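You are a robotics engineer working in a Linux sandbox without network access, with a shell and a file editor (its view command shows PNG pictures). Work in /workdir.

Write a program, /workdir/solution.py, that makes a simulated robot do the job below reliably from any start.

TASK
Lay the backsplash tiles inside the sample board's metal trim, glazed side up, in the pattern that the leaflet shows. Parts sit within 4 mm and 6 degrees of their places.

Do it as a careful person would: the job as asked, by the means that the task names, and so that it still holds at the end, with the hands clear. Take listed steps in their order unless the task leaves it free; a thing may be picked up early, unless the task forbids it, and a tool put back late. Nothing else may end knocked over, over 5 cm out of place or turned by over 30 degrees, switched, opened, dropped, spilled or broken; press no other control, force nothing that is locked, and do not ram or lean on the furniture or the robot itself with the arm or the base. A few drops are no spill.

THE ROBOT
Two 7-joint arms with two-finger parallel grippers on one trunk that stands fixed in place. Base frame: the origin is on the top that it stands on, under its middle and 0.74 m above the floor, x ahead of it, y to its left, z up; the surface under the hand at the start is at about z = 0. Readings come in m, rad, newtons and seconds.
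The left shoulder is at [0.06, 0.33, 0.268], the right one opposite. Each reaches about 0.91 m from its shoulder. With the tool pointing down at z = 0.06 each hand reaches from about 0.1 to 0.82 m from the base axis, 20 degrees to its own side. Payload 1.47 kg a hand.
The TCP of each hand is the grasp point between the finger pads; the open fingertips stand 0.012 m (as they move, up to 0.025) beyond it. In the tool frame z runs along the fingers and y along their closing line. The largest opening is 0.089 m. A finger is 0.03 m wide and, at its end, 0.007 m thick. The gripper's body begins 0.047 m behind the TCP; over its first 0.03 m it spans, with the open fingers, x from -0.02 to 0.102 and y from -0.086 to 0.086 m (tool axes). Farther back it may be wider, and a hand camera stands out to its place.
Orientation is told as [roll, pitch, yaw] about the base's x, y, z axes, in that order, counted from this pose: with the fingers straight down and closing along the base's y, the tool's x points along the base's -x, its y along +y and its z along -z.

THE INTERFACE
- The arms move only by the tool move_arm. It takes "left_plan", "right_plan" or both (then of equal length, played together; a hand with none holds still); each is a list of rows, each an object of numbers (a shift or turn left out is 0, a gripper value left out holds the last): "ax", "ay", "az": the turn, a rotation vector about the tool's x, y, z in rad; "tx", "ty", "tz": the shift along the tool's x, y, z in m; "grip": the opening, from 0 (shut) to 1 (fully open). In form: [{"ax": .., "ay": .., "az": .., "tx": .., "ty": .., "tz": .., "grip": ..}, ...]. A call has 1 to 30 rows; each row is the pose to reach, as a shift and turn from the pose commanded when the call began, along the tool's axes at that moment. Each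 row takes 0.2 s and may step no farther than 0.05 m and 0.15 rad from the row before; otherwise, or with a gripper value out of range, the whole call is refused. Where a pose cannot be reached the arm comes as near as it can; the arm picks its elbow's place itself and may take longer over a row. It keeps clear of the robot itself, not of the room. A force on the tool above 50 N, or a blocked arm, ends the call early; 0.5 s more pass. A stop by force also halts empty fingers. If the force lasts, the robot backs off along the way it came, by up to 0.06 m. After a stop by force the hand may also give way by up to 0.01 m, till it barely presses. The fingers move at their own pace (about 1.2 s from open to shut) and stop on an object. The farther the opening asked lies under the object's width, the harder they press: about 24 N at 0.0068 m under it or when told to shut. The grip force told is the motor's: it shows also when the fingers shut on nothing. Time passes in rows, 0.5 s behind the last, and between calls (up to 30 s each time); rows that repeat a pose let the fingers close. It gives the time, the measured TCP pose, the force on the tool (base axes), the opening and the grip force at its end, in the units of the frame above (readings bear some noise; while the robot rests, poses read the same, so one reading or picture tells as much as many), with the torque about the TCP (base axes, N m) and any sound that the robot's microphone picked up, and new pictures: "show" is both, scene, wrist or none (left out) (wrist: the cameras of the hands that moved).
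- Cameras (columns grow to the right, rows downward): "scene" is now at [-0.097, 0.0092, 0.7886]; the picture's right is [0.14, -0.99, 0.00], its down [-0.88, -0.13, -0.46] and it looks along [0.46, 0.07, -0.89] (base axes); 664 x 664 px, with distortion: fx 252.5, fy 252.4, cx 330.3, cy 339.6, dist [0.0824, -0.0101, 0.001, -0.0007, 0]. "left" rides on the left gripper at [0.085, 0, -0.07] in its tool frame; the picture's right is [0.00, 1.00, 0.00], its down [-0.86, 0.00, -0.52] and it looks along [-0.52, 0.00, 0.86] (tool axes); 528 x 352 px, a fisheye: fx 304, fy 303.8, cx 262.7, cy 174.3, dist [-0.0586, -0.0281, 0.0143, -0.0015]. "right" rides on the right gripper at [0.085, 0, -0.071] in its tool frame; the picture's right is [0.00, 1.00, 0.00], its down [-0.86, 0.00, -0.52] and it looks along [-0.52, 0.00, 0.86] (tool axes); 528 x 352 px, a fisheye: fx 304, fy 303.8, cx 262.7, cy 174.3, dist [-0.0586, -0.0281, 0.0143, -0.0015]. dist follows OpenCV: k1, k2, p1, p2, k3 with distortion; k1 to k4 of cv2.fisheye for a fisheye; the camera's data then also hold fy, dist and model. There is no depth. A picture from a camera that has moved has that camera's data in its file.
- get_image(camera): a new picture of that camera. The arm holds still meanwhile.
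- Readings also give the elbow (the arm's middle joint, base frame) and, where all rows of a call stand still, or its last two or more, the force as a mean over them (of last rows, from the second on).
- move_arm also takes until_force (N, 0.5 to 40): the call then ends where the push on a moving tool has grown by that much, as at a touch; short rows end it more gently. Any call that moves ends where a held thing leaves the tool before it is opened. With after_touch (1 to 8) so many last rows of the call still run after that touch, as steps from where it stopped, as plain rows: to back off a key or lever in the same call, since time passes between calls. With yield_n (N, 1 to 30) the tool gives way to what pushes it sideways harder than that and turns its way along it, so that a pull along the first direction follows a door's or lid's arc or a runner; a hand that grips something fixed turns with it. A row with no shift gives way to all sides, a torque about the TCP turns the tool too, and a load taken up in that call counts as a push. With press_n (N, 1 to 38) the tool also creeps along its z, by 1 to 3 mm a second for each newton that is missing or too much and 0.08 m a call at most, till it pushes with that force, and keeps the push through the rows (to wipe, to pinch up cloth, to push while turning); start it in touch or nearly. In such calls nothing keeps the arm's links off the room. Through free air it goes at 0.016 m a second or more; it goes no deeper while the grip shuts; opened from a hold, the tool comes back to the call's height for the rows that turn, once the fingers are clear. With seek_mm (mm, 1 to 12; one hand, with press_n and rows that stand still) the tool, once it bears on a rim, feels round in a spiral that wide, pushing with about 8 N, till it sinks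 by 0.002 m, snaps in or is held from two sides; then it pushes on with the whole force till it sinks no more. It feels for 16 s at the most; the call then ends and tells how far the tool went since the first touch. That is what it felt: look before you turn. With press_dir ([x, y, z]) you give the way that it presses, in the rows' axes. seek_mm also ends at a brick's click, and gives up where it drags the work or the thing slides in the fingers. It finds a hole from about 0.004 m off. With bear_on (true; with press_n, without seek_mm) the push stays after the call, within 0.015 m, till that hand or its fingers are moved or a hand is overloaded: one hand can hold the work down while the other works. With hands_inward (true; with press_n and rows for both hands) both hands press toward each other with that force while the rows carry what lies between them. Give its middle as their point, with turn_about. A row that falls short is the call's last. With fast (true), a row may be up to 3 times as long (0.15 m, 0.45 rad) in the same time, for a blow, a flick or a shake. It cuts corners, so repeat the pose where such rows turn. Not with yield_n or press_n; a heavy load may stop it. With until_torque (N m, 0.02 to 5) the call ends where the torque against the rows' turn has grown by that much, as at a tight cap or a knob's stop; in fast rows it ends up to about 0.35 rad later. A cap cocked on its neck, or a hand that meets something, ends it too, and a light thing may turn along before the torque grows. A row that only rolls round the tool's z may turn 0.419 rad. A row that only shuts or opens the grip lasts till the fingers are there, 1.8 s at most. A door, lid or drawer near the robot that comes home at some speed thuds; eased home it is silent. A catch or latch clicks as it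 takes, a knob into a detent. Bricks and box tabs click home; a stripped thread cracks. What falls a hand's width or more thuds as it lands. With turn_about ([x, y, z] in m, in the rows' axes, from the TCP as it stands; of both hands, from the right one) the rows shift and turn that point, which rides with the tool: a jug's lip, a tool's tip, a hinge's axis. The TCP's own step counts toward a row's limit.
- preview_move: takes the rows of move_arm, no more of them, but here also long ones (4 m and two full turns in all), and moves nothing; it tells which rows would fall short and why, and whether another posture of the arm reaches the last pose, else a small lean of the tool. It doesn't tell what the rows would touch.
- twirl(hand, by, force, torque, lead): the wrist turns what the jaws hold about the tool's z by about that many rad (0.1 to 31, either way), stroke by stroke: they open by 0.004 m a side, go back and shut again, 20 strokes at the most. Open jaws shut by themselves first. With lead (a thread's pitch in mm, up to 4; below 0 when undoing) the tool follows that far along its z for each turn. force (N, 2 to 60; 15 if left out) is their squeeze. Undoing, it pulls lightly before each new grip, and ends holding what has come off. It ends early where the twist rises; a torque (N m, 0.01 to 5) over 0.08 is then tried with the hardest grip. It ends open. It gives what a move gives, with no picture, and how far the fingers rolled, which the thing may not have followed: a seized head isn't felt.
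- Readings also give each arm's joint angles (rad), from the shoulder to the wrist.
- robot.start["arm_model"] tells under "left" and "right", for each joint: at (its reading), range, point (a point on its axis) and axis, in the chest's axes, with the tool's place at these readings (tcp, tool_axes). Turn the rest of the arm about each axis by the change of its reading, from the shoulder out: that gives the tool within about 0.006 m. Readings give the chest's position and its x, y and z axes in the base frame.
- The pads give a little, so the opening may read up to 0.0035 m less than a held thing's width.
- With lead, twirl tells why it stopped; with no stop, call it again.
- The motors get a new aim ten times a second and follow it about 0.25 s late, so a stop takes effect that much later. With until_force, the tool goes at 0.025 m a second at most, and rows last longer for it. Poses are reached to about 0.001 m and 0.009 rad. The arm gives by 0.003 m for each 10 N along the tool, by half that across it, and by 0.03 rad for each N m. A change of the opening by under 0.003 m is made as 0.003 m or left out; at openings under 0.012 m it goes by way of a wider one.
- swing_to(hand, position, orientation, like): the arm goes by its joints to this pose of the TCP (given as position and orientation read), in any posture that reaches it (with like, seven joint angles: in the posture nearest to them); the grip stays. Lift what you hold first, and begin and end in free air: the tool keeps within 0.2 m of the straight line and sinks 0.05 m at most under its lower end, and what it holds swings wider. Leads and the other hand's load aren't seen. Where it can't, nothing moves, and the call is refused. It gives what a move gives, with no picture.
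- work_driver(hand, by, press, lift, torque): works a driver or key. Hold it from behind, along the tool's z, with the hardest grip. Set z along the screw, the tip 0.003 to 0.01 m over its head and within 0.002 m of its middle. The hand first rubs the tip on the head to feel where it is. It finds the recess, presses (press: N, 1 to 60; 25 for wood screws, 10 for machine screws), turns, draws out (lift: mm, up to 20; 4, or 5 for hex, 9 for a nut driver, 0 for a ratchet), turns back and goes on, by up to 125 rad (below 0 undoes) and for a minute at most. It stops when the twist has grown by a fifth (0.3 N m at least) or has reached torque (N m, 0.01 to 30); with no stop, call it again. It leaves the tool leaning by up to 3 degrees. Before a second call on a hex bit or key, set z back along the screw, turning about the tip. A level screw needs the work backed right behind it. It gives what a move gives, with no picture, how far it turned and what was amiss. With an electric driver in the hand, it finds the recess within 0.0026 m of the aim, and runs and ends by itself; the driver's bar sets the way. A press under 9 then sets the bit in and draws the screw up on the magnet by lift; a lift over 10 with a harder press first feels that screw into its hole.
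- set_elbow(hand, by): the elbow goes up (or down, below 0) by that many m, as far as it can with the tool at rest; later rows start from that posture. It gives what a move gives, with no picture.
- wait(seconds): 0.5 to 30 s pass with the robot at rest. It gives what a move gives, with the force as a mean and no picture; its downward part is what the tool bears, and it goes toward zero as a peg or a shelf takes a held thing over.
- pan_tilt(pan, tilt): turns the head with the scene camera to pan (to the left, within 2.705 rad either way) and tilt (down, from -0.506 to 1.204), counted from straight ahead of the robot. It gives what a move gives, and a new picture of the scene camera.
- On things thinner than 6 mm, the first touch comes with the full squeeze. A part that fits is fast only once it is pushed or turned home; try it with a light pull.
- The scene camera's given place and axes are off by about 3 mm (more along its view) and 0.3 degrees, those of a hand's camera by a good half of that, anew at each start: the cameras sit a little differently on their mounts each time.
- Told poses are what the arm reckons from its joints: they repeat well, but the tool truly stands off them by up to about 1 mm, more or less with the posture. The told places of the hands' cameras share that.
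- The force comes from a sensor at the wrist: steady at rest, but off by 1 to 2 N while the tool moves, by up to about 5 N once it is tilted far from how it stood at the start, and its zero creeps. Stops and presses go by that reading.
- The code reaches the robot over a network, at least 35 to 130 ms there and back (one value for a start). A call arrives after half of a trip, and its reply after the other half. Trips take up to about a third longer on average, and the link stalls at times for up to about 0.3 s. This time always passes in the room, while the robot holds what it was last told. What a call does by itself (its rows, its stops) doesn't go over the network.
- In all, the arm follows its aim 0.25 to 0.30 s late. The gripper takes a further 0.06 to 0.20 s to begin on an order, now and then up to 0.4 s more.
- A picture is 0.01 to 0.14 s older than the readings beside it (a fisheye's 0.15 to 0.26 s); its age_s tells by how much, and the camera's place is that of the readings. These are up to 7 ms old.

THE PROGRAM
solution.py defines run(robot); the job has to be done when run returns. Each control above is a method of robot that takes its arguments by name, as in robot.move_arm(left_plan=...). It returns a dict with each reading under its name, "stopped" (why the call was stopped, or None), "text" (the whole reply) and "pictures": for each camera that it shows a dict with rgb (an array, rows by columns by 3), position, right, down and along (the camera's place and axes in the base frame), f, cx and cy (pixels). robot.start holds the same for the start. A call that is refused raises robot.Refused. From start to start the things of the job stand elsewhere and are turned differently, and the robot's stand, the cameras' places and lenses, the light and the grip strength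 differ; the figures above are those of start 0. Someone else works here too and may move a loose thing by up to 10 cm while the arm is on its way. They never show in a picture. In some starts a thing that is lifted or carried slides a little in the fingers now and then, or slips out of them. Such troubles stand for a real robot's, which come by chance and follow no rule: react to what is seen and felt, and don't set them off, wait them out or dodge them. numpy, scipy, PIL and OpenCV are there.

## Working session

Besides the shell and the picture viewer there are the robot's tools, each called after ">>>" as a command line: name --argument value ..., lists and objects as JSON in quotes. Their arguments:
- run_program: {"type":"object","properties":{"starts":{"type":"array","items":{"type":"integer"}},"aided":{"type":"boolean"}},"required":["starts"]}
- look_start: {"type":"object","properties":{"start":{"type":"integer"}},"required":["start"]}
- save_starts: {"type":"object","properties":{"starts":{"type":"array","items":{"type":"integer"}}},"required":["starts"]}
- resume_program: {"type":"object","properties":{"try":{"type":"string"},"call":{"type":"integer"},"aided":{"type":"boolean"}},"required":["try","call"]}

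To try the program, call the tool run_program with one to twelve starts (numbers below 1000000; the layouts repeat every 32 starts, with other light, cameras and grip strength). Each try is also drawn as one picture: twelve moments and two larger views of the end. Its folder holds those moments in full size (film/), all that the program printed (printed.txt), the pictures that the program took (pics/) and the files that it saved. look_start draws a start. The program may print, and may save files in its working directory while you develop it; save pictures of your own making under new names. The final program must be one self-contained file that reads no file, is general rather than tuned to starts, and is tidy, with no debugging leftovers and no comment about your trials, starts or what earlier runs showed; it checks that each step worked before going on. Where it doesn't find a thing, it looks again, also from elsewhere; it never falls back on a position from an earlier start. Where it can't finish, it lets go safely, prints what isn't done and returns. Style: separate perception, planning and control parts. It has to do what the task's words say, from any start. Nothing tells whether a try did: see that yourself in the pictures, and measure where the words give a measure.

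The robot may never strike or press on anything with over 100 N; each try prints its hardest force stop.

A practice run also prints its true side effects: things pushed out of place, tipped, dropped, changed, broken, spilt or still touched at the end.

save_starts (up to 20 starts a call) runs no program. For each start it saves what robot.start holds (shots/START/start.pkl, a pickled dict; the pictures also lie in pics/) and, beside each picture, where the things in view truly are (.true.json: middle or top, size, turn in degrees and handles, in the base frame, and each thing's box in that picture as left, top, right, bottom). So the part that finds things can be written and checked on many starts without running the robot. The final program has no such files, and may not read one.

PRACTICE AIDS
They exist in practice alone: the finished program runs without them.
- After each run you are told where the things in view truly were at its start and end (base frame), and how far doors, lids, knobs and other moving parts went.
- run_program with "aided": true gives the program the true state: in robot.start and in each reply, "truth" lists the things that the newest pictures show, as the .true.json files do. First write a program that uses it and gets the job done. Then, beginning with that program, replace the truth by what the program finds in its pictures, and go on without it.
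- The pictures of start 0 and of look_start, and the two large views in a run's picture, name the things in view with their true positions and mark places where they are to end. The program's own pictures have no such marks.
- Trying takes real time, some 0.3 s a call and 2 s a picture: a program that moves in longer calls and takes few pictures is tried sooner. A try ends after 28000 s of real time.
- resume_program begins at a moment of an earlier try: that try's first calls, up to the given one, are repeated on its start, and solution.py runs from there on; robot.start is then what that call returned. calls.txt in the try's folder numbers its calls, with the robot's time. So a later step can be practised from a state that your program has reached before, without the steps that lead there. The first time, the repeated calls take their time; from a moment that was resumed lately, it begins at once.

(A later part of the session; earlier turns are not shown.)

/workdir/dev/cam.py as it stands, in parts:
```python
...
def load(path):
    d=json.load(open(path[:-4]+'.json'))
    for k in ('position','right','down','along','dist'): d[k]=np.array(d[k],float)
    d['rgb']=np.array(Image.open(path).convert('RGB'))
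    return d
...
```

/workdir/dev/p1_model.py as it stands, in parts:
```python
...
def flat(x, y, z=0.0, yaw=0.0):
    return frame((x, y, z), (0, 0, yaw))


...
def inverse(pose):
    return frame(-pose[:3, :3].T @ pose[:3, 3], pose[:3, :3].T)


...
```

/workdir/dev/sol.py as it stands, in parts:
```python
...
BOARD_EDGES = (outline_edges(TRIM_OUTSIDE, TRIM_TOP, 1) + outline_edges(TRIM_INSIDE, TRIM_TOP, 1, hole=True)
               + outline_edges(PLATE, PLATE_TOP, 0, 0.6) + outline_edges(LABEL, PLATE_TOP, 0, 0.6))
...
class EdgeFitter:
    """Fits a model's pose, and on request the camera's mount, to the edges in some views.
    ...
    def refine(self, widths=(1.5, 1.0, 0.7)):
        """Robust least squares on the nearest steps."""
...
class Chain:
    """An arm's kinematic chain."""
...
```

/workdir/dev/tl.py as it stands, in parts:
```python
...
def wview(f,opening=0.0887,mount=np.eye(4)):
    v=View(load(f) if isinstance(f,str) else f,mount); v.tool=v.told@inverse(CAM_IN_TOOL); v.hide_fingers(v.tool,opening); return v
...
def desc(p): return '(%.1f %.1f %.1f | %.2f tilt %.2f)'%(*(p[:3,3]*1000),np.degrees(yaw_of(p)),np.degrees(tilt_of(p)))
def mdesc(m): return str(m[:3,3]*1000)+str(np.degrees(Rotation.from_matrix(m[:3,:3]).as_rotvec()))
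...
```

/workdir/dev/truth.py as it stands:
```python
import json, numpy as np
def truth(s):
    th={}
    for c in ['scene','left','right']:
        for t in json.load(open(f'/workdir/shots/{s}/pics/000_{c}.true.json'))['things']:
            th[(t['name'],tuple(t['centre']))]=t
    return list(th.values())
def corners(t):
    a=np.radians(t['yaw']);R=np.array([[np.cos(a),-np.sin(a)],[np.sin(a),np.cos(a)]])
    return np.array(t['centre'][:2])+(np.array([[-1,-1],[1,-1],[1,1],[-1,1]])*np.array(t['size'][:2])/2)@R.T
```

>>> run_program --starts '[2,3,4,5,6,7,8,10,11,12,13,14]' --aided true

```text
start 2: the program ran to its end; ended at 50 s after 35 calls; force stops 0; side effects: none; picture: runs/010_start2/film.png
truly, at the start (base frame, m): tile sample board middle [0.324, 0.109, 0.015], turned -94.0 degrees; angled tile middle [0.254, -0.185, 0.006], turned -61.0 degrees; angled tile middle [0.472, 0.446, 0.006], turned -103.0 degrees; liner tile middle [0.441, -0.348, 0.006], turned 33.0 degrees; mini subway tile middle [0.325, 0.378, 0.006], turned -110.0 degrees; mini subway tile middle [0.261, -0.347, 0.006], turned 23.0 degrees; flower tile middle [0.524, 0.054, 0.006], turned 126.0 degrees; mini subway tile middle [0.484, 0.355, 0.006], turned -97.0 degrees; mini subway tile middle [0.423, -0.122, 0.006], turned 87.0 degrees; liner tile middle [0.478, 0.572, 0.006], turned -60.0 degrees; angled tile middle [0.566, -0.225, 0.006], turned -64.0 degrees; angled tile middle [0.153, 0.494, 0.006], turned -26.0 degrees; leaflet middle [0.681, 0.07, 0.133], turned -89.0 degrees
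truly, at the end (base frame, m): tile sample board middle [0.324, 0.109, 0.015], turned -94.0 degrees; angled tile middle [0.254, -0.185, 0.006], turned -61.0 degrees; angled tile middle [0.472, 0.446, 0.006], turned -103.0 degrees; liner tile middle [0.441, -0.348, 0.006], turned 33.0 degrees; mini subway tile middle [0.325, 0.378, 0.006], turned -110.0 degrees; mini subway tile middle [0.261, -0.347, 0.006], turned 23.0 degrees; flower tile middle [0.524, 0.054, 0.006], turned 126.0 degrees; mini subway tile middle [0.484, 0.355, 0.006], turned -97.0 degrees; mini subway tile middle [0.423, -0.122, 0.006], turned 87.0 degrees; liner tile middle [0.478, 0.572, 0.006], turned -60.0 degrees; angled tile middle [0.566, -0.225, 0.006], turned -64.0 degrees; angled tile middle [0.153, 0.494, 0.006], turned -26.0 degrees
[-0.579, -0.606, -0.017, 2.29, -0.007, 1.463, 0.007] 5.2
[-0.569, -0.613, -0.024, 2.297, -0.014, 1.456, 0.014] 8.8
None
left True None [-0.0005 -0.0002  0.0002] [-0.168, -0.569, 0.782, 2.494, 0.436, 1.114, 1.229] 14.5
left True None [0.0009 0.0003 0.0005] [0.106, -0.269, 0.604, 2.648, 0.229, 0.731, -0.171] 18.0
left True None [0.0004 0.0001 0.    ] [0.379, -0.414, 0.295, 2.51, 0.136, 1.033, -1.717] 21.5
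None
None
right True None [0.001  0.0006 0.0011] [0.258, 0.239, 0.833, 1.915, -0.201, 1.07, 0.143] 33.0
right True None [0.     0.     0.0001] [0.042, 0.326, 1.091, 1.913, -0.328, 1.094, -1.365] 36.5
right True None [-0.0007 -0.0002  0.    ] [0.255, 0.412, 0.831, 2.025, -0.389, 0.869, -0.529] 38.9
right True None [0.0007 0.0006 0.0001] [0.532, 0.194, 0.531, 1.915, -0.112, 1.063, 1.679] 43.7
right True None [ 0.     -0.0008  0.0003] [0.449, 0.347, 0.62, 2.028, -0.274, 0.85, 0.998] 46.0
None

start 3: the program ran to its end; ended at 46 s after 35 calls; force stops 0; side effects: none; picture: runs/010_start3/film.png
truly, at the start (base frame, m): tile sample board middle [0.349, 0.0, 0.015], turned -90.0 degrees; angled tile middle [0.112, -0.175, 0.006], turned -53.0 degrees; angled tile middle [0.407, 0.278, 0.006], turned 149.0 degrees; liner tile middle [0.359, -0.381, 0.006], turned 87.0 degrees; mini subway tile middle [0.491, 0.516, 0.006], turned 50.0 degrees; mini subway tile middle [0.356, -0.301, 0.006], turned -78.0 degrees; flower tile middle [0.518, 0.01, 0.006], turned 6.0 degrees; mini subway tile middle [0.516, 0.184, 0.006], turned -29.0 degrees; mini subway tile middle [0.357, -0.222, 0.006], turned 95.0 degrees; liner tile middle [0.368, 0.425, 0.006], turned 35.0 degrees; angled tile middle [0.489, -0.273, 0.006], turned 179.0 degrees; angled tile middle [0.215, 0.266, 0.006], turned -5.0 degrees; leaflet middle [0.679, -0.02, 0.133], turned -90.0 degrees
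truly, at the end (base frame, m): tile sample board middle [0.349, 0.0, 0.015], turned -90.0 degrees; angled tile middle [0.112, -0.175, 0.006], turned -53.0 degrees; angled tile middle [0.407, 0.278, 0.006], turned 149.0 degrees; liner tile middle [0.359, -0.381, 0.006], turned 87.0 degrees; mini subway tile middle [0.491, 0.516, 0.006], turned 50.0 degrees; mini subway tile middle [0.356, -0.301, 0.006], turned -78.0 degrees; flower tile middle [0.518, 0.01, 0.006], turned 6.0 degrees; mini subway tile middle [0.516, 0.184, 0.006], turned -29.0 degrees; mini subway tile middle [0.357, -0.222, 0.006], turned 95.0 degrees; liner tile middle [0.368, 0.425, 0.006], turned 35.0 degrees; angled tile middle [0.489, -0.273, 0.006], turned 179.0 degrees; angled tile middle [0.215, 0.266, 0.006], turned -5.0 degrees
[-0.581, -0.611, -0.016, 2.293, -0.005, 1.459, 0.005] 3.5
[-0.585, -0.606, -0.01, 2.292, -0.007, 1.461, 0.007] 6.9
None
left True None [ 0.0002 -0.0003  0.0006] [-0.168, -0.122, 0.99, 2.196, 0.122, 1.025, 1.504] 13.0
left True None [ 0.0005 -0.0003 -0.0004] [-0.098, 0.129, 0.955, 2.323, -0.157, 0.749, 0.113] 17.0
left True None [ 0.0004 -0.0004  0.0002] [-0.164, -0.131, 0.988, 2.203, 0.126, 1.012, -1.695] 20.3
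None
None
right True None [-0.0007  0.0003  0.0006] [0.129, -0.093, 0.707, 2.201, 0.075, 1.016, -0.058] 30.7
right True None [ 0.0004 -0.0002  0.0006] [0.232, -0.087, 0.606, 2.204, 0.058, 1.009, -1.648] 33.9
right True None [0.0004 0.0002 0.    ] [0.241, 0.089, 0.613, 2.325, -0.073, 0.744, -0.745] 36.0
right True None [-0.0006 -0.0001 -0.0004] [0.241, -0.091, 0.599, 2.21, 0.056, 1.005, 1.555] 40.4
right True None [-0.0009  0.     -0.0001] [0.262, 0.093, 0.595, 2.318, -0.077, 0.757, 0.862] 42.5
None

start 4: the program ran to its end; ended at 47 s after 35 calls; force stops 0; side effects: none; picture: runs/010_start4/film.png
truly, at the start (base frame, m): tile sample board middle [0.352, -0.064, 0.015], turned 172.0 degrees; angled tile middle [0.313, -0.257, 0.006], turned -89.0 degrees; angled tile middle [0.502, 0.476, 0.006], turned -159.0 degrees; liner tile middle [0.407, -0.465, 0.006], turned 48.0 degrees; mini subway tile middle [0.363, 0.276, 0.006], turned -121.0 degrees; mini subway tile middle [0.227, -0.339, 0.006], turned 67.0 degrees; flower tile middle [0.501, 0.115, 0.006], turned 112.0 degrees; mini subway tile middle [0.594, 0.293, 0.006], turned 136.0 degrees; mini subway tile middle [0.473, -0.239, 0.006], turned -98.0 degrees; liner tile middle [0.185, 0.253, 0.006], turned 57.0 degrees; angled tile middle [0.485, -0.326, 0.006], turned 94.0 degrees; angled tile middle [0.342, 0.135, 0.006], turned 143.0 degrees; leaflet middle [0.669, -0.043, 0.133], turned -93.0 degrees
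truly, at the end (base frame, m): tile sample board middle [0.352, -0.064, 0.015], turned 172.0 degrees; angled tile middle [0.313, -0.257, 0.006], turned -89.0 degrees; angled tile middle [0.502, 0.476, 0.006], turned -159.0 degrees; liner tile middle [0.407, -0.465, 0.006], turned 48.0 degrees; mini subway tile middle [0.363, 0.276, 0.006], turned -121.0 degrees; mini subway tile middle [0.227, -0.339, 0.006], turned 67.0 degrees; flower tile middle [0.501, 0.115, 0.006], turned 112.0 degrees; mini subway tile middle [0.594, 0.293, 0.006], turned 136.0 degrees; mini subway tile middle [0.473, -0.239, 0.006], turned -98.0 degrees; liner tile middle [0.185, 0.253, 0.006], turned 57.0 degrees; angled tile middle [0.485, -0.326, 0.006], turned 94.0 degrees; angled tile middle [0.342, 0.135, 0.006], turned 143.0 degrees
[-0.579, -0.609, -0.017, 2.293, -0.007, 1.459, 0.007] 3.8
[-0.578, -0.611, -0.017, 2.293, -0.009, 1.459, 0.012] 7.7
None
left True None [-0.0005 -0.0004 -0.0002] [-0.003, 0.162, 0.979, 2.012, -0.152, 1.04, 1.71] 13.4
left True None [ 0.0007  0.0008 -0.0002] [-0.099, 0.471, 1.107, 2.096, -0.548, 0.902, 0.393] 16.7
left True None [-0.0003  0.0007  0.0004] [-0.375, 0.661, 1.559, 1.972, -0.709, 1.246, -1.089] 20.2
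None
None
right True None [-0.0008 -0.0007 -0.0008] [0.058, -0.271, 0.648, 2.351, 0.185, 1.023, -0.152] 31.0
right True None [-0.0002  0.0002 -0.0002] [0.29, -0.243, 0.429, 2.358, 0.117, 1.004, -1.695] 34.3
right True None [ 0.0003 -0.0006  0.0002] [0.211, -0.07, 0.525, 2.482, 0.059, 0.721, -0.846] 36.5
right True None [-0.0004  0.0005  0.0002] [-0.04, -0.295, 0.737, 2.347, 0.229, 1.026, 1.414] 41.0
right True None [-0.0002 -0.0001 -0.0005] [0.03, -0.077, 0.712, 2.482, 0.072, 0.719, 0.744] 43.2
None

start 5: the program ran to its end; ended at 49 s after 35 calls; force stops 0; side effects: none; picture: runs/010_start5/film.png
truly, at the start (base frame, m): tile sample board middle [0.299, 0.046, 0.015], turned 27.0 degrees; angled tile middle [0.332, -0.238, 0.006], turned 178.0 degrees; angled tile middle [0.449, 0.4, 0.006], turned -87.0 degrees; liner tile middle [0.293, -0.368, 0.006], turned -50.0 degrees; mini subway tile middle [0.261, 0.291, 0.006], turned -66.0 degrees; mini subway tile middle [0.544, -0.417, 0.006], turned 52.0 degrees; flower tile middle [0.557, 0.318, 0.006], turned 132.0 degrees; mini subway tile middle [0.434, 0.293, 0.006], turned -85.0 degrees; mini subway tile middle [0.431, -0.2, 0.006], turned -90.0 degrees; liner tile middle [0.411, 0.502, 0.006], turned 78.0 degrees; angled tile middle [0.556, -0.235, 0.006], turned -125.0 degrees; angled tile middle [0.3, 0.416, 0.006], turned -91.0 degrees; leaflet middle [0.638, 0.049, 0.133], turned -88.0 degrees
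truly, at the end (base frame, m): tile sample board middle [0.299, 0.046, 0.015], turned 27.0 degrees; angled tile middle [0.332, -0.238, 0.006], turned 178.0 degrees; angled tile middle [0.449, 0.4, 0.006], turned -87.0 degrees; liner tile middle [0.293, -0.368, 0.006], turned -50.0 degrees; mini subway tile middle [0.261, 0.291, 0.006], turned -66.0 degrees; mini subway tile middle [0.544, -0.417, 0.006], turned 52.0 degrees; flower tile middle [0.557, 0.318, 0.006], turned 132.0 degrees; mini subway tile middle [0.434, 0.293, 0.006], turned -85.0 degrees; mini subway tile middle [0.431, -0.2, 0.006], turned -90.0 degrees; liner tile middle [0.411, 0.502, 0.006], turned 78.0 degrees; angled tile middle [0.556, -0.235, 0.006], turned -125.0 degrees; angled tile middle [0.3, 0.416, 0.006], turned -91.0 degrees
[-0.564, -0.611, -0.028, 2.292, -0.014, 1.461, 0.014] 3.8
[-0.579, -0.614, -0.016, 2.297, -0.009, 1.456, 0.012] 7.4
None
left True None [ 0.     -0.0004  0.0002] [-0.126, -0.497, 0.908, 2.409, 0.435, 1.098, 1.241] 13.9
left True None [ 0.0009  0.0001 -0.0004] [0.098, -0.183, 0.778, 2.559, 0.197, 0.724, -0.152] 18.1
left True None [-0.0004 -0.0001  0.0002] [0.354, -0.342, 0.487, 2.429, 0.18, 1.021, -1.747] 21.6
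None
None
right True None [-0.0006  0.      0.0014] [0.157, -0.082, 0.831, 2.183, 0.075, 1.009, -0.058] 32.8
right True None [ 0.0009  0.     -0.0007] [0.253, -0.061, 0.74, 2.176, 0.044, 1.012, -1.635] 36.2
right True None [-0.0004  0.0002  0.0005] [0.29, 0.126, 0.721, 2.295, -0.119, 0.759, -0.716] 38.5
right True None [-0.0003 -0.0006  0.0001] [0.321, -0.066, 0.672, 2.183, 0.047, 1.009, 1.567] 43.2
right True None [ 0.0003  0.0002 -0.0008] [0.335, 0.126, 0.674, 2.293, -0.105, 0.756, 0.871] 45.4
None

start 6: the program ran to its end; ended at 47 s after 35 calls; force stops 0; side effects: none; picture: runs/010_start6/film.png
truly, at the start (base frame, m): tile sample board middle [0.279, 0.124, 0.015], turned 91.0 degrees; angled tile middle [0.275, -0.155, 0.006], turned 154.0 degrees; angled tile middle [0.601, 0.38, 0.006], turned -67.0 degrees; liner tile middle [0.419, -0.385, 0.006], turned 114.0 degrees; mini subway tile middle [0.22, 0.345, 0.006], turned -91.0 degrees; mini subway tile middle [0.326, -0.27, 0.006], turned 73.0 degrees; flower tile middle [0.494, 0.136, 0.006], turned -100.0 degrees; mini subway tile middle [0.477, 0.245, 0.006], turned -81.0 degrees; mini subway tile middle [0.492, -0.112, 0.006], turned -86.0 degrees; liner tile middle [0.408, 0.569, 0.006], turned 149.0 degrees; angled tile middle [0.627, -0.241, 0.006], turned -76.0 degrees; angled tile middle [0.146, 0.48, 0.006], turned -130.0 degrees; leaflet middle [0.675, 0.031, 0.133], turned -91.0 degrees
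truly, at the end (base frame, m): tile sample board middle [0.279, 0.124, 0.015], turned 91.0 degrees; angled tile middle [0.275, -0.155, 0.006], turned 154.0 degrees; angled tile middle [0.601, 0.38, 0.006], turned -67.0 degrees; liner tile middle [0.419, -0.385, 0.006], turned 114.0 degrees; mini subway tile middle [0.22, 0.345, 0.006], turned -91.0 degrees; mini subway tile middle [0.326, -0.27, 0.006], turned 73.0 degrees; flower tile middle [0.494, 0.136, 0.006], turned -100.0 degrees; mini subway tile middle [0.477, 0.245, 0.006], turned -81.0 degrees; mini subway tile middle [0.492, -0.112, 0.006], turned -86.0 degrees; liner tile middle [0.408, 0.569, 0.006], turned 149.0 degrees; angled tile middle [0.627, -0.241, 0.006], turned -76.0 degrees; angled tile middle [0.146, 0.48, 0.006], turned -130.0 degrees
[-0.565, -0.609, -0.023, 2.292, -0.016, 1.459, 0.016] 3.8
[-0.567, -0.613, -0.024, 2.295, -0.012, 1.459, 0.012] 7.3
None
left True None [-0.0001  0.0009  0.    ] [-0.093, -0.784, 0.74, 2.611, 0.529, 1.213, 1.126] 12.5
left True None [ 0.0003 -0.0004 -0.0001] [0.209, -0.447, 0.581, 2.779, 0.349, 0.778, -0.262] 15.9
left True None [-0.0009 -0.0002  0.0005] [0.536, -0.588, 0.206, 2.644, 0.126, 1.072, -1.707] 19.3
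None
None
right True None [ 0.0018  0.0001 -0.0022] [0.295, 0.222, 0.881, 1.95, -0.197, 1.059, 0.145] 30.6
right True None [-0.0003 -0.0006  0.0008] [0.063, 0.312, 1.157, 1.941, -0.318, 1.096, -1.368] 34.0
right True None [ 0.001  -0.     -0.0006] [0.304, 0.396, 0.871, 2.059, -0.407, 0.857, -0.511] 36.2
right True None [-0.0006 -0.      0.0001] [0.565, 0.168, 0.59, 1.951, -0.112, 1.056, 1.682] 40.8
right True None [0.0002 0.0005 0.0002] [0.485, 0.333, 0.672, 2.061, -0.274, 0.834, 0.988] 43.0
None

start 7: the program ran to its end; ended at 48 s after 35 calls; force stops 0; side effects: none; picture: runs/010_start7/film.png
truly, at the start (base frame, m): tile sample board middle [0.324, 0.003, 0.015], turned -94.0 degrees; angled tile middle [0.257, -0.251, 0.006], turned 136.0 degrees; angled tile middle [0.532, 0.37, 0.006], turned -108.0 degrees; liner tile middle [0.455, -0.51, 0.006], turned -160.0 degrees; mini subway tile middle [0.373, 0.304, 0.006], turned 95.0 degrees; mini subway tile middle [0.371, -0.28, 0.006], turned -157.0 degrees; flower tile middle [0.507, 0.107, 0.006], turned 139.0 degrees; mini subway tile middle [0.51, 0.228, 0.006], turned -173.0 degrees; mini subway tile middle [0.514, -0.073, 0.006], turned 22.0 degrees; liner tile middle [0.389, 0.527, 0.006], turned -114.0 degrees; angled tile middle [0.497, -0.332, 0.006], turned 150.0 degrees; angled tile middle [0.243, 0.262, 0.006], turned -83.0 degrees; leaflet middle [0.679, -0.055, 0.133], turned -89.0 degrees
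truly, at the end (base frame, m): tile sample board middle [0.324, 0.003, 0.015], turned -94.0 degrees; angled tile middle [0.257, -0.251, 0.006], turned 136.0 degrees; angled tile middle [0.532, 0.37, 0.006], turned -108.0 degrees; liner tile middle [0.455, -0.51, 0.006], turned -160.0 degrees; mini subway tile middle [0.373, 0.304, 0.006], turned 95.0 degrees; mini subway tile middle [0.371, -0.28, 0.006], turned -157.0 degrees; flower tile middle [0.507, 0.107, 0.006], turned 139.0 degrees; mini subway tile middle [0.51, 0.228, 0.006], turned -173.0 degrees; mini subway tile middle [0.514, -0.073, 0.006], turned 22.0 degrees; liner tile middle [0.389, 0.527, 0.006], turned -114.0 degrees; angled tile middle [0.497, -0.332, 0.006], turned 150.0 degrees; angled tile middle [0.243, 0.262, 0.006], turned -83.0 degrees
[-0.562, -0.613, -0.028, 2.295, -0.016, 1.457, 0.017] 3.9
[-0.583, -0.611, -0.014, 2.293, -0.007, 1.461, 0.007] 7.4
None
left True None [-0.0007 -0.      0.0013] [-0.188, -0.264, 1.021, 2.26, 0.265, 1.04, 1.388] 13.2
left True None [ 0.0002 -0.0001 -0.0004] [-0.051, 0.035, 0.944, 2.389, -0.049, 0.733, 0.038] 16.6
left True None [0.0006 0.0005 0.0004] [0.11, -0.187, 0.749, 2.271, 0.152, 1.007, -1.726] 20.1
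None
None
right True None [-0.0007 -0.0007  0.0009] [0.115, -0.162, 0.756, 2.25, 0.136, 1.019, -0.108] 31.2
right True None [ 0.      0.0004 -0.0003] [0.281, -0.143, 0.599, 2.257, 0.096, 1.002, -1.682] 34.7
right True None [ 0.0003 -0.0001 -0.0002] [0.255, 0.044, 0.646, 2.372, -0.038, 0.738, -0.768] 37.0
right True None [-0.0003 -0.0004  0.0005] [0.115, -0.168, 0.756, 2.255, 0.138, 1.009, 1.491] 41.6
right True None [-0.0004 -0.0003 -0.0003] [0.155, 0.047, 0.749, 2.372, -0.054, 0.742, 0.843] 43.9
None

start 8: the program ran to its end; ended at 46 s after 35 calls; force stops 0; side effects: none; picture: runs/010_start8/film.png
truly, at the start (base frame, m): tile sample board middle [0.297, -0.046, 0.015], turned -179.0 degrees; angled tile middle [0.32, -0.328, 0.006], turned 127.0 degrees; angled tile middle [0.503, 0.414, 0.006], turned 36.0 degrees; liner tile middle [0.425, -0.551, 0.006], turned 82.0 degrees; mini subway tile middle [0.595, 0.163, 0.006], turned -82.0 degrees; mini subway tile middle [0.165, -0.45, 0.006], turned -143.0 degrees; flower tile middle [0.296, 0.135, 0.006], turned -37.0 degrees; mini subway tile middle [0.474, 0.162, 0.006], turned -4.0 degrees; mini subway tile middle [0.503, -0.321, 0.006], turned 80.0 degrees; liner tile middle [0.577, 0.284, 0.006], turned 105.0 degrees; angled tile middle [0.52, -0.431, 0.006], turned -77.0 degrees; angled tile middle [0.222, 0.28, 0.006], turned 124.0 degrees; leaflet middle [0.679, -0.12, 0.133], turned -90.0 degrees
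truly, at the end (base frame, m): tile sample board middle [0.297, -0.046, 0.015], turned -179.0 degrees; angled tile middle [0.32, -0.328, 0.006], turned 127.0 degrees; angled tile middle [0.503, 0.414, 0.006], turned 36.0 degrees; liner tile middle [0.425, -0.551, 0.006], turned 82.0 degrees; mini subway tile middle [0.595, 0.163, 0.006], turned -82.0 degrees; mini subway tile middle [0.165, -0.45, 0.006], turned -143.0 degrees; flower tile middle [0.296, 0.135, 0.006], turned -37.0 degrees; mini subway tile middle [0.474, 0.162, 0.006], turned -4.0 degrees; mini subway tile middle [0.503, -0.321, 0.006], turned 80.0 degrees; liner tile middle [0.577, 0.284, 0.006], turned 105.0 degrees; angled tile middle [0.52, -0.431, 0.006], turned -77.0 degrees; angled tile middle [0.222, 0.28, 0.006], turned 124.0 degrees
[-0.581, -0.611, -0.014, 2.295, -0.007, 1.457, 0.014] 3.7
[-0.578, -0.609, -0.017, 2.293, -0.007, 1.461, 0.009] 7.2
None
left True None [ 0.0002 -0.0002  0.0006] [-0.176, -0.131, 1.15, 2.18, 0.143, 1.021, 1.491] 12.8
left True None [0.0004 0.0009 0.    ] [-0.147, 0.234, 1.169, 2.292, -0.305, 0.785, 0.227] 16.1
left True None [-0.0006 -0.      0.0001] [-0.599, 0.471, 1.749, 2.162, -0.524, 1.122, -1.194] 19.3
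None
None
right True None [-0.0009  0.0001 -0.0003] [0.166, -0.394, 0.661, 2.435, 0.278, 1.035, -0.229] 30.2
right True None [ 0.0002 -0.0001  0.0003] [0.415, -0.333, 0.435, 2.428, 0.155, 1.025, -1.726] 33.5
right True None [0.0002 0.0002 0.    ] [0.298, -0.162, 0.579, 2.562, 0.141, 0.723, -0.913] 35.5
right True None [-0.0004 -0.0003  0.0003] [-0.04, -0.475, 0.84, 2.426, 0.398, 1.075, 1.271] 40.0
right True None [-0.0003  0.0007 -0.0005] [0.037, -0.197, 0.846, 2.557, 0.225, 0.733, 0.628] 42.1
None

start 10: the program ran to its end; ended at 48 s after 35 calls; force stops 0; side effects: none; picture: runs/010_start10/film.png
truly, at the start (base frame, m): tile sample board middle [0.367, 0.114, 0.015], turned -94.0 degrees; angled tile middle [0.132, -0.041, 0.006], turned -96.0 degrees; angled tile middle [0.362, 0.629, 0.006], turned -94.0 degrees; liner tile middle [0.318, -0.342, 0.006], turned -56.0 degrees; mini subway tile middle [0.168, 0.412, 0.006], turned -4.0 degrees; mini subway tile middle [0.157, -0.225, 0.006], turned 22.0 degrees; flower tile middle [0.534, 0.079, 0.006], turned -68.0 degrees; mini subway tile middle [0.51, 0.361, 0.006], turned -94.0 degrees; mini subway tile middle [0.435, -0.166, 0.006], turned 68.0 degrees; liner tile middle [0.528, 0.464, 0.006], turned 49.0 degrees; angled tile middle [0.621, -0.27, 0.006], turned 33.0 degrees; angled tile middle [0.334, 0.438, 0.006], turned -73.0 degrees; leaflet middle [0.679, 0.08, 0.133], turned -90.0 degrees
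truly, at the end (base frame, m): tile sample board middle [0.367, 0.114, 0.015], turned -94.0 degrees; angled tile middle [0.132, -0.041, 0.006], turned -96.0 degrees; angled tile middle [0.362, 0.629, 0.006], turned -94.0 degrees; liner tile middle [0.318, -0.342, 0.006], turned -56.0 degrees; mini subway tile middle [0.168, 0.412, 0.006], turned -4.0 degrees; mini subway tile middle [0.157, -0.225, 0.006], turned 22.0 degrees; flower tile middle [0.534, 0.079, 0.006], turned -68.0 degrees; mini subway tile middle [0.51, 0.361, 0.006], turned -94.0 degrees; mini subway tile middle [0.435, -0.166, 0.006], turned 68.0 degrees; liner tile middle [0.528, 0.464, 0.006], turned 49.0 degrees; angled tile middle [0.621, -0.27, 0.006], turned 33.0 degrees; angled tile middle [0.334, 0.438, 0.006], turned -73.0 degrees
[-0.581, -0.614, -0.016, 2.297, -0.007, 1.456, 0.005] 3.4
[-0.574, -0.613, -0.017, 2.297, -0.012, 1.457, 0.017] 7.0
None
left True None [ 0.     -0.0004 -0.0005] [-0.232, -0.407, 0.782, 2.407, 0.33, 1.054, 1.328] 12.3
left True None [0.0003 0.0003 0.0005] [-0.005, -0.15, 0.623, 2.548, 0.131, 0.717, -0.099] 15.8
left True None [0.0002 0.0002 0.0003] [0.197, -0.309, 0.389, 2.414, 0.138, 1.018, -1.714] 19.3
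None
None
right True None [-0.0007  0.0001  0.0021] [0.274, 0.339, 0.785, 1.796, -0.264, 1.112, 0.183] 30.4
right True None [ 0.0001  0.0004 -0.0001] [0.068, 0.454, 1.056, 1.785, -0.429, 1.154, -1.309] 33.9
right True None [ 0.0009 -0.0008  0.0002] [0.253, 0.508, 0.801, 1.894, -0.449, 0.934, -0.501] 36.2
right True None [-0.0008 -0.0002  0.0007] [0.557, 0.274, 0.457, 1.806, -0.136, 1.087, 1.702] 40.9
right True None [ 0.0002  0.     -0.0007] [0.456, 0.433, 0.564, 1.904, -0.291, 0.89, 0.993] 43.2
None

start 11: the program ran to its end; ended at 46 s after 35 calls; force stops 0; side effects: none; picture: runs/010_start11/film.png
truly, at the start (base frame, m): tile sample board middle [0.249, -0.05, 0.015], turned -90.0 degrees; angled tile middle [0.245, -0.303, 0.006], turned -66.0 degrees; angled tile middle [0.411, 0.382, 0.006], turned 122.0 degrees; liner tile middle [0.205, -0.483, 0.006], turned -179.0 degrees; mini subway tile middle [0.07, 0.165, 0.006], turned -9.0 degrees; mini subway tile middle [0.045, -0.215, 0.006], turned -170.0 degrees; flower tile middle [0.424, -0.07, 0.006], turned 69.0 degrees; mini subway tile middle [0.49, 0.203, 0.006], turned 102.0 degrees; mini subway tile middle [0.404, -0.307, 0.006], turned 94.0 degrees; liner tile middle [0.178, 0.365, 0.006], turned -6.0 degrees; angled tile middle [0.336, -0.422, 0.006], turned 76.0 degrees; angled tile middle [0.252, 0.267, 0.006], turned 5.0 degrees; leaflet middle [0.579, -0.07, 0.133], turned -90.0 degrees
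truly, at the end (base frame, m): tile sample board middle [0.249, -0.05, 0.015], turned -90.0 degrees; angled tile middle [0.245, -0.303, 0.006], turned -66.0 degrees; angled tile middle [0.411, 0.382, 0.006], turned 122.0 degrees; liner tile middle [0.205, -0.483, 0.006], turned -179.0 degrees; mini subway tile middle [0.07, 0.165, 0.006], turned -9.0 degrees; mini subway tile middle [0.045, -0.215, 0.006], turned -170.0 degrees; flower tile middle [0.424, -0.07, 0.006], turned 69.0 degrees; mini subway tile middle [0.49, 0.203, 0.006], turned 102.0 degrees; mini subway tile middle [0.404, -0.307, 0.006], turned 94.0 degrees; liner tile middle [0.178, 0.365, 0.006], turned -6.0 degrees; angled tile middle [0.336, -0.422, 0.006], turned 76.0 degrees; angled tile middle [0.252, 0.267, 0.006], turned 5.0 degrees
[-0.569, -0.614, -0.021, 2.295, -0.012, 1.457, 0.014] 3.8
[-0.581, -0.607, -0.016, 2.292, -0.007, 1.461, 0.005] 7.3
None
left True None [ 0.0002  0.0007 -0.0007] [-0.166, -0.354, 1.189, 2.248, 0.379, 1.058, 1.299] 13.2
left True None [-0.0004  0.0002  0.0004] [-0.054, 0.082, 1.166, 2.372, -0.11, 0.745, 0.08] 16.5
left True None [-0.0004  0.0003 -0.0002] [0.119, -0.216, 0.948, 2.258, 0.206, 1.014, -1.761] 19.8
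None
None
right True None [-0.0005 -0.     -0.0008] [0.255, -0.531, 0.661, 2.517, 0.354, 1.091, -0.3] 30.8
right True None [ 0.0008 -0.0002 -0.0002] [0.569, -0.45, 0.377, 2.527, 0.185, 1.044, -1.759] 34.1
right True None [-0.0008  0.0005  0.0005] [0.429, -0.295, 0.562, 2.674, 0.25, 0.731, -0.991] 36.3
right True None [-0.0004  0.0007 -0.0004] [-0.012, -0.675, 0.876, 2.501, 0.545, 1.175, 1.138] 40.8
right True None [ 0.0002 -0.     -0.0001] [0.073, -0.401, 0.932, 2.662, 0.461, 0.778, 0.445] 42.9
None

start 12: the program ran to its end; ended at 50 s after 35 calls; force stops 0; side effects: none; picture: runs/010_start12/film.png
truly, at the start (base frame, m): tile sample board middle [0.213, 0.013, 0.015], turned -95.0 degrees; angled tile middle [0.216, -0.233, 0.006], turned -67.0 degrees; angled tile middle [0.51, 0.294, 0.006], turned -88.0 degrees; liner tile middle [0.341, -0.458, 0.006], turned -96.0 degrees; mini subway tile middle [0.353, 0.263, 0.006], turned -84.0 degrees; mini subway tile middle [0.37, -0.332, 0.006], turned -100.0 degrees; flower tile middle [0.419, -0.036, 0.006], turned -164.0 degrees; mini subway tile middle [0.439, 0.097, 0.006], turned 157.0 degrees; mini subway tile middle [0.401, -0.152, 0.006], turned -17.0 degrees; liner tile middle [0.348, 0.363, 0.006], turned 75.0 degrees; angled tile middle [0.604, -0.357, 0.006], turned 50.0 degrees; angled tile middle [0.202, 0.311, 0.006], turned -114.0 degrees; leaflet middle [0.66, -0.024, 0.133], turned -90.0 degrees
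truly, at the end (base frame, m): tile sample board middle [0.213, 0.013, 0.015], turned -95.0 degrees; angled tile middle [0.216, -0.233, 0.006], turned -67.0 degrees; angled tile middle [0.51, 0.294, 0.006], turned -88.0 degrees; liner tile middle [0.341, -0.458, 0.006], turned -96.0 degrees; mini subway tile middle [0.353, 0.263, 0.006], turned -84.0 degrees; mini subway tile middle [0.37, -0.332, 0.006], turned -100.0 degrees; flower tile middle [0.419, -0.036, 0.006], turned -164.0 degrees; mini subway tile middle [0.439, 0.097, 0.006], turned 157.0 degrees; mini subway tile middle [0.401, -0.152, 0.006], turned -17.0 degrees; liner tile middle [0.348, 0.363, 0.006], turned 75.0 degrees; angled tile middle [0.604, -0.357, 0.006], turned 50.0 degrees; angled tile middle [0.202, 0.311, 0.006], turned -114.0 degrees
[-0.583, -0.609, -0.012, 2.292, -0.009, 1.461, 0.014] 3.6
[-0.579, -0.611, -0.017, 2.293, -0.007, 1.459, 0.012] 7.2
None
left True None [ 0.0002 -0.0003  0.0004] [0.0, -0.705, 0.977, 2.452, 0.614, 1.203, 1.084] 13.5
left True None [ 0.0001  0.0004 -0.0001] [0.227, -0.309, 0.909, 2.613, 0.36, 0.761, -0.278] 17.0
left True None [0.0005 0.0005 0.0004] [0.565, -0.429, 0.515, 2.489, 0.237, 1.038, -1.801] 20.5
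None
None
right True None [0.0002 0.0009 0.0006] [0.269, -0.414, 0.813, 2.398, 0.344, 1.065, -0.286] 32.8
right True None [ 0.0009 -0.0005  0.0003] [0.578, -0.335, 0.538, 2.416, 0.195, 1.021, -1.761] 36.4
right True None [-0.0006  0.0005  0.0001] [0.445, -0.155, 0.712, 2.545, 0.157, 0.724, -0.916] 38.8
right True None [ 0.0003 -0.0007 -0.0002] [0.072, -0.536, 0.976, 2.398, 0.487, 1.112, 1.194] 43.7
right True None [-0.0011 -0.0002 -0.0001] [0.122, -0.234, 1.038, 2.543, 0.304, 0.742, 0.571] 46.0
None

start 13: the program ran to its end; ended at 45 s after 35 calls; force stops 0; side effects: none; picture: runs/010_start13/film.png
truly, at the start (base frame, m): tile sample board middle [0.374, -0.067, 0.015], turned -2.0 degrees; angled tile middle [0.222, -0.405, 0.006], turned 88.0 degrees; angled tile middle [0.528, 0.271, 0.006], turned -75.0 degrees; liner tile middle [0.437, -0.461, 0.006], turned 64.0 degrees; mini subway tile middle [0.336, 0.162, 0.006], turned -92.0 degrees; mini subway tile middle [0.268, -0.259, 0.006], turned -129.0 degrees; flower tile middle [0.312, 0.237, 0.006], turned 81.0 degrees; mini subway tile middle [0.54, 0.188, 0.006], turned -85.0 degrees; mini subway tile middle [0.506, -0.317, 0.006], turned -173.0 degrees; liner tile middle [0.486, 0.459, 0.006], turned -147.0 degrees; angled tile middle [0.382, -0.307, 0.006], turned 7.0 degrees; angled tile middle [0.289, 0.324, 0.006], turned 77.0 degrees; leaflet middle [0.678, -0.073, 0.133], turned -91.0 degrees
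truly, at the end (base frame, m): tile sample board middle [0.374, -0.067, 0.015], turned -2.0 degrees; angled tile middle [0.222, -0.405, 0.006], turned 88.0 degrees; angled tile middle [0.528, 0.271, 0.006], turned -75.0 degrees; liner tile middle [0.437, -0.461, 0.006], turned 64.0 degrees; mini subway tile middle [0.336, 0.162, 0.006], turned -92.0 degrees; mini subway tile middle [0.268, -0.259, 0.006], turned -129.0 degrees; flower tile middle [0.312, 0.237, 0.006], turned 81.0 degrees; mini subway tile middle [0.54, 0.188, 0.006], turned -85.0 degrees; mini subway tile middle [0.506, -0.317, 0.006], turned -173.0 degrees; liner tile middle [0.486, 0.459, 0.006], turned -147.0 degrees; angled tile middle [0.382, -0.307, 0.006], turned 7.0 degrees; angled tile middle [0.289, 0.324, 0.006], turned 77.0 degrees
[-0.574, -0.609, -0.019, 2.292, -0.01, 1.461, 0.009] 3.5
[-0.579, -0.611, -0.016, 2.295, -0.007, 1.457, 0.01] 7.0
None
left True None [-0.0001  0.0001 -0.0016] [0.054, 0.234, 0.909, 1.943, -0.208, 1.066, 1.752] 12.7
left True None [0.0006 0.0004 0.0008] [-0.058, 0.499, 1.045, 2.032, -0.55, 0.923, 0.379] 16.0
left True None [-0.0007  0.0002 -0.0004] [-0.326, 0.654, 1.485, 1.913, -0.698, 1.243, -1.101] 19.3
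None
None
right True None [-0.0006 -0.0003 -0.0017] [0.066, -0.195, 0.606, 2.3, 0.127, 1.016, -0.103] 29.7
right True None [ 0.0003 -0.0004  0.0005] [0.246, -0.188, 0.429, 2.307, 0.096, 1.002, -1.677] 33.0
right True None [0.0005 0.0004 0.0003] [0.197, -0.014, 0.501, 2.428, 0.007, 0.726, -0.805] 35.1
right True None [ 0.0002 -0.0006  0.    ] [-0.017, -0.218, 0.681, 2.306, 0.164, 1.012, 1.466] 39.5
right True None [-0.0008  0.     -0.0002] [0.04, -0.017, 0.66, 2.429, 0.012, 0.73, 0.791] 41.6
None

start 14: the program ran to its end; ended at 48 s after 35 calls; force stops 0; side effects: none; picture: runs/010_start14/film.png
truly, at the start (base frame, m): tile sample board middle [0.205, 0.019, 0.015], turned -87.0 degrees; angled tile middle [0.178, -0.265, 0.006], turned -95.0 degrees; angled tile middle [0.496, 0.334, 0.006], turned -122.0 degrees; liner tile middle [0.286, -0.415, 0.006], turned -179.0 degrees; mini subway tile middle [0.447, 0.204, 0.006], turned -112.0 degrees; mini subway tile middle [0.416, -0.157, 0.006], turned 82.0 degrees; flower tile middle [0.409, 0.028, 0.006], turned -128.0 degrees; mini subway tile middle [0.272, 0.523, 0.006], turned -112.0 degrees; mini subway tile middle [0.396, -0.247, 0.006], turned 110.0 degrees; liner tile middle [0.334, 0.428, 0.006], turned -106.0 degrees; angled tile middle [0.386, -0.392, 0.006], turned 52.0 degrees; angled tile middle [0.182, 0.378, 0.006], turned 132.0 degrees; leaflet middle [0.629, -0.02, 0.133], turned -90.0 degrees
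truly, at the end (base frame, m): tile sample board middle [0.205, 0.019, 0.015], turned -87.0 degrees; angled tile middle [0.178, -0.265, 0.006], turned -95.0 degrees; angled tile middle [0.496, 0.334, 0.006], turned -122.0 degrees; liner tile middle [0.286, -0.415, 0.006], turned -179.0 degrees; mini subway tile middle [0.447, 0.204, 0.006], turned -112.0 degrees; mini subway tile middle [0.416, -0.157, 0.006], turned 82.0 degrees; flower tile middle [0.409, 0.028, 0.006], turned -128.0 degrees; mini subway tile middle [0.272, 0.523, 0.006], turned -112.0 degrees; mini subway tile middle [0.396, -0.247, 0.006], turned 110.0 degrees; liner tile middle [0.334, 0.428, 0.006], turned -106.0 degrees; angled tile middle [0.386, -0.392, 0.006], turned 52.0 degrees; angled tile middle [0.182, 0.378, 0.006], turned 132.0 degrees
[-0.583, -0.613, -0.014, 2.295, -0.005, 1.457, 0.009] 3.5
[-0.581, -0.607, -0.012, 2.292, -0.009, 1.461, 0.009] 7.1
None
left True None [-0.0025  0.0011  0.0005] [0.024, -0.75, 0.96, 2.475, 0.634, 1.239, 1.054] 13.0
left True None [0.0006 0.0004 0.0004] [0.258, -0.36, 0.897, 2.646, 0.408, 0.764, -0.314] 16.4
left True None [ 0.0005 -0.0001 -0.0004] [0.597, -0.457, 0.497, 2.512, 0.241, 1.049, -1.801] 19.8
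None
None
right True None [-0.0029 -0.0005  0.0025] [0.29, -0.429, 0.82, 2.4, 0.358, 1.07, -0.295] 31.4
right True None [ 0.0016 -0.0007 -0.0008] [0.588, -0.321, 0.548, 2.405, 0.197, 1.025, -1.773] 34.8
right True None [-0.001  -0.      0.0004] [0.457, -0.15, 0.726, 2.538, 0.152, 0.726, -0.908] 37.0
right True None [ 0.0002  0.0001 -0.0001] [0.079, -0.529, 0.995, 2.384, 0.485, 1.115, 1.192] 41.6
right True None [-0.0005 -0.0001  0.0003] [0.127, -0.229, 1.058, 2.534, 0.302, 0.742, 0.569] 43.8
None
```

```bash
cd /workdir; for s in 2 3 4 5 6 7 8 10 11 12 13 14; do mkdir -p keep/g/$s; cp runs/010_start$s/pics/* runs/010_start$s/log.json keep/g/$s/; done; ls keep/g/5
```

```text
000_left.json
000_left.png
000_right.json
000_right.png
000_scene.json
000_scene.png
004_scene.json
004_scene.png
005_left.json
005_left.png
006_right.json
006_right.png
008_left.json
008_left.png
012_left.json
012_left.png
015_left.json
015_left.png
019_left.json
019_left.png
023_right.json
023_right.png
027_right.json
027_right.png
030_right.json
030_right.png
034_right.json
034_right.png
037_right.json
037_right.png
041_right.json
041_right.png
log.json
```

```bash
cd /workdir
ls keep/g; cat > dev/gd.py <<'E'
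from tl import *
def gather(s):
    fs=sorted(f for f in glob.glob(f'/workdir/keep/g/{s}/*.png') if '/000_' not in f)
    log=json.load(open(f'/workdir/keep/g/{s}/log.json'))
    return [(tag,cam,load(f),rd) for f,(tag,cam,rd) in zip(fs,log)]
def true_board(s):
    t=[t for t in truth(s) if 'board' in t['name']][0]
    return flat(*t['centre'][:2],0,np.radians(t['yaw']))@flat(0,0.005)
def chains(s):
    d=pickle.load(open(f'/workdir/shots/{s}/start.pkl','rb'))
    return {n:Chain(d['arm_model'][n],d['chest position']) for n in ('left','right')}
STARTS=[0,1,2,3,4,5,6,7,8,10,11,12,13,14]
E
cat > dev/t3.py <<'E'
from gd import *
import time
SIG=[.01,.01,.0003,.001,.001,.05]+[.003]*3+[.006]*3
for s in STARTS:
    G=gather(s);B=true_board(s)
    for arm,sub in (('left',None),('right',None),('right',[1,2,3]),('right',[0,2,4])):
        vs=[wview(p) for tag,cam,p,rd in G if tag=='cal' and cam==arm]
        if sub: vs=[vs[i] for i in sub]
        t=time.time()
        f=EdgeFitter(vs,BOARD_EDGES,B,SIG).refine((6,4,2.5,1.5,1,0.7))
        print(s,arm,sub,desc(inverse(B)@f.pose),mdesc(f.mount),round(f.quality,2),round(time.time()-t,1))
E
cd dev; python3 t3.py
```

```text
0
1
10
11
12
13
14
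2
3
4
5
6
7
8
0 left None (-0.4 1.3 -0.0 | 0.19 tilt 0.07) [ 0.92  0.18 -2.33][-0.02  0.01  0.  ] 0.77 0.3
0 right None (0.7 -0.6 -0.0 | 0.32 tilt 0.15) [-0.09  1.48 -3.69][0.03 0.04 0.02] 0.74 0.5
0 right [1, 2, 3] (0.8 -0.6 -0.0 | 0.34 tilt 0.13) [-0.53  1.64 -3.79][0.07 0.1  0.07] 0.75 0.3
0 right [0, 2, 4] (1.0 -1.4 -0.0 | 0.33 tilt 0.08) [-0.73 -0.32 -4.2 ][-0.25  0.06  0.01] 0.73 0.3
1 left None (0.1 2.3 -0.0 | -0.08 tilt 0.07) [ 1.02  1.54 -2.42][ 0.07  0.04 -0.03] 0.78 0.3
1 right None (-0.9 2.3 -0.1 | -0.12 tilt 0.14) [-2.02  1.25 -1.18][ 0.03 -0.1   0.03] 0.78 0.5
1 right [1, 2, 3] (-1.1 2.4 -0.0 | -0.08 tilt 0.08) [-2.25  0.36 -1.16][-0.16 -0.05  0.02] 0.81 0.3
1 right [0, 2, 4] (-0.3 2.1 -0.0 | -0.15 tilt 0.10) [-3.16  1.39 -1.04][0.01 0.13 0.19] 0.75 0.3
2 left None (0.2 2.0 -0.0 | 0.36 tilt 0.15) [ 0.39  0.84 -0.43][0.09 0.11 0.07] 0.73 0.3
2 right None (-0.4 0.7 0.0 | 0.34 tilt 0.08) [ 1.13 -0.71 -0.45][-0.18 -0.1   0.01] 0.71 0.5
2 right [1, 2, 3] (-0.9 0.8 -0.0 | 0.40 tilt 0.07) [ 1.23 -0.78 -0.65][-0.18 -0.05 -0.05] 0.75 0.3
2 right [0, 2, 4] (-0.7 -0.7 0.0 | 0.31 tilt 0.04) [-1.53  0.44  0.36][-0.02  0.15  0.1 ] 0.71 0.3
3 left None (-0.6 1.2 0.0 | -0.08 tilt 0.09) [2.91 1.71 1.45][-0.06 -0.01 -0.04] 0.8 0.3
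3 right None (-0.3 -0.3 0.0 | 0.20 tilt 0.15) [-0.37  1.4  -0.75][0.03 0.3  0.02] 0.74 0.5
3 right [1, 2, 3] (-0.5 -0.2 -0.0 | -0.02 tilt 0.12) [-0.81  0.15 -0.42][-0.24  0.33  0.24] 0.78 0.3
3 right [0, 2, 4] (-0.2 -0.6 -0.0 | 0.17 tilt 0.11) [-0.9   2.24 -0.6 ][0.2  0.32 0.14] 0.71 0.3
4 left None (-1.1 0.6 -0.0 | -0.01 tilt 0.09) [ 0.46  2.02 -0.56][-0.1  -0.17 -0.14] 0.73 0.3
4 right None (0.1 0.1 -0.1 | -0.35 tilt 0.08) [-0.55 -0.45 -4.33][-0.41  0.1   0.21] 0.75 0.4
4 right [1, 2, 3] (0.2 0.2 -0.0 | -0.10 tilt 0.13) [-0.17 -0.08 -4.51][-0.31  0.07  0.02] 0.76 0.3
4 right [0, 2, 4] (0.2 0.4 -0.1 | -0.32 tilt 0.03) [-0.42 -0.77 -4.38][-0.56  0.11  0.17] 0.76 0.3
5 left None (0.4 0.2 -0.0 | -0.07 tilt 0.09) [ 1.88  1.73 -1.05][-0.24  0.03  0.02] 0.8 0.3
5 right None (0.8 2.4 -0.0 | -0.11 tilt 0.11) [-0.14  1.5  -2.11][-0.07  0.   -0.04] 0.78 0.5
5 right [1, 2, 3] (0.8 2.3 -0.0 | -0.11 tilt 0.13) [-0.53  1.83 -2.27][0.01 0.03 0.02] 0.79 0.3
5 right [0, 2, 4] (1.6 1.9 -0.0 | -0.21 tilt 0.07) [ 0.22  1.96 -1.96][0.05 0.05 0.01] 0.76 0.3
6 left None (0.6 0.1 -0.0 | -0.34 tilt 0.02) [-0.71  0.58 -0.26][-0.01  0.07  0.03] 0.77 0.3
6 right None (0.6 1.6 -0.0 | -0.24 tilt 0.14) [-1.18 -0.78 -1.6 ][-0.07 -0.03 -0.16] 0.72 0.4
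6 right [1, 2, 3] (0.7 1.6 -0.0 | -0.38 tilt 0.17) [-0.76 -0.83 -1.65][-0.06 -0.1  -0.05] 0.74 0.3
6 right [0, 2, 4] (1.0 2.6 -0.0 | -0.42 tilt 0.11) [-2.36 -0.45 -1.06][-0.09 -0.05  0.01] 0.71 0.3
7 left None (-0.1 1.1 -0.0 | -0.46 tilt 0.15) [ 2.54  2.03 -1.18][0.17 0.05 0.01] 0.74 0.3
7 right None (0.7 1.4 -0.0 | -1.05 tilt 0.15) [ 1.09  1.12 -3.88][-0.14 -0.14  0.  ] 0.72 0.5
7 right [1, 2, 3] (0.6 1.4 -0.0 | -0.92 tilt 0.09) [ 1.16  0.54 -3.87][-0.24 -0.11 -0.09] 0.74 0.3
7 right [0, 2, 4] (0.3 0.3 -0.0 | -1.03 tilt 0.12) [-0.99  2.02 -3.27][-0.07  0.07  0.07] 0.7 0.3
8 left None (-0.6 0.2 -0.0 | 0.20 tilt 0.10) [-2.12  1.37  0.1 ][0.01 0.1  0.09] 0.78 0.3
8 right None (0.4 1.1 0.0 | 0.21 tilt 0.18) [1.9  0.74 3.36][-0.16  0.19 -0.04] 0.7 0.5
8 right [1, 2, 3] (0.4 1.2 0.0 | 0.12 tilt 0.14) [1.28 1.01 3.33][-0.07  0.21  0.12] 0.73 0.3
8 right [0, 2, 4] (0.3 -0.2 0.0 | 0.07 tilt 0.06) [-0.63 -1.46  2.5 ][-0.46  0.55  0.31] 0.71 0.3
10 left None (0.5 1.2 -0.0 | 0.19 tilt 0.17) [2.74 1.92 0.76][0.09 0.17 0.11] 0.73 0.3
10 right None (0.9 0.4 -0.0 | 0.32 tilt 0.08) [-0.01  1.34  1.85][0.05 0.04 0.04] 0.77 0.5
10 right [1, 2, 3] (1.0 0.4 0.0 | 0.36 tilt 0.06) [0.16 0.92 1.76][-0.02  0.03 -0.03] 0.81 0.3
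10 right [0, 2, 4] (0.5 0.0 0.0 | 0.38 tilt 0.02) [-0.88  1.72  2.1 ][0.09 0.14 0.08] 0.75 0.3
11 left None (-1.0 0.7 -0.0 | -0.03 tilt 0.14) [-0.29  2.84  0.14][0.13 0.18 0.12] 0.75 0.3
11 right None (-0.9 -0.3 -0.0 | -0.50 tilt 0.23) [ 1.81  0.4  -3.97][-0.15 -0.2   0.23] 0.75 0.4
11 right [1, 2, 3] (-0.9 -0.2 -0.0 | -0.15 tilt 0.16) [ 1.9   0.17 -4.06][-0.21 -0.17 -0.09] 0.8 0.3
11 right [0, 2, 4] (-0.9 -1.1 -0.0 | -0.53 tilt 0.08) [-1.12  1.01 -3.48][-0.13  0.28  0.5 ] 0.73 0.3
12 left None (-0.2 1.0 -0.0 | 0.34 tilt 0.13) [-0.03  1.59 -1.82][ 0.01 -0.23 -0.15] 0.75 0.3
12 right None (1.8 1.2 -0.0 | 0.21 tilt 0.13) [-0.23  0.67 -0.5 ][ 0.26  0.08 -0.02] 0.75 0.5
12 right [1, 2, 3] (1.8 1.2 -0.0 | 0.16 tilt 0.08) [ 0.02  0.06 -0.62][ 0.15  0.05 -0.01] 0.77 0.3
12 right [0, 2, 4] (2.3 1.1 -0.0 | -0.01 tilt 0.09) [-0.62  0.05 -0.22][0.07 0.12 0.1 ] 0.72 0.3
13 left None (-0.9 0.8 -0.0 | -0.16 tilt 0.07) [-0.48  3.58  0.33][0.28 0.16 0.08] 0.78 0.3
13 right None (0.9 0.8 0.0 | -0.21 tilt 0.16) [-1.86  2.01  3.12][-0.1   0.31  0.21] 0.76 0.5
13 right [1, 2, 3] (0.9 0.8 0.0 | -0.11 tilt 0.08) [-0.23  1.93  3.05][-0.13  0.07  0.06] 0.77 0.3
13 right [0, 2, 4] (0.3 0.5 0.0 | -0.30 tilt 0.11) [-0.65  2.03  3.37][-0.21  0.03  0.2 ] 0.75 0.3
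14 left None (1.3 1.5 -0.0 | -0.34 tilt 0.10) [-0.85  0.11 -2.62][0.04 0.02 0.11] 0.76 0.3
14 right None (-0.2 1.5 0.0 | -0.48 tilt 0.08) [0.17 1.34 0.91][-0.03  0.23  0.25] 0.75 0.4
14 right [1, 2, 3] (-0.1 1.5 0.0 | -0.40 tilt 0.05) [0.3  1.07 0.9 ][-0.08  0.23  0.2 ] 0.78 0.3
14 right [0, 2, 4] (-0.9 0.7 0.0 | -0.43 tilt 0.04) [-1.2   1.91  1.34][0.06 0.34 0.25] 0.72 0.3
```

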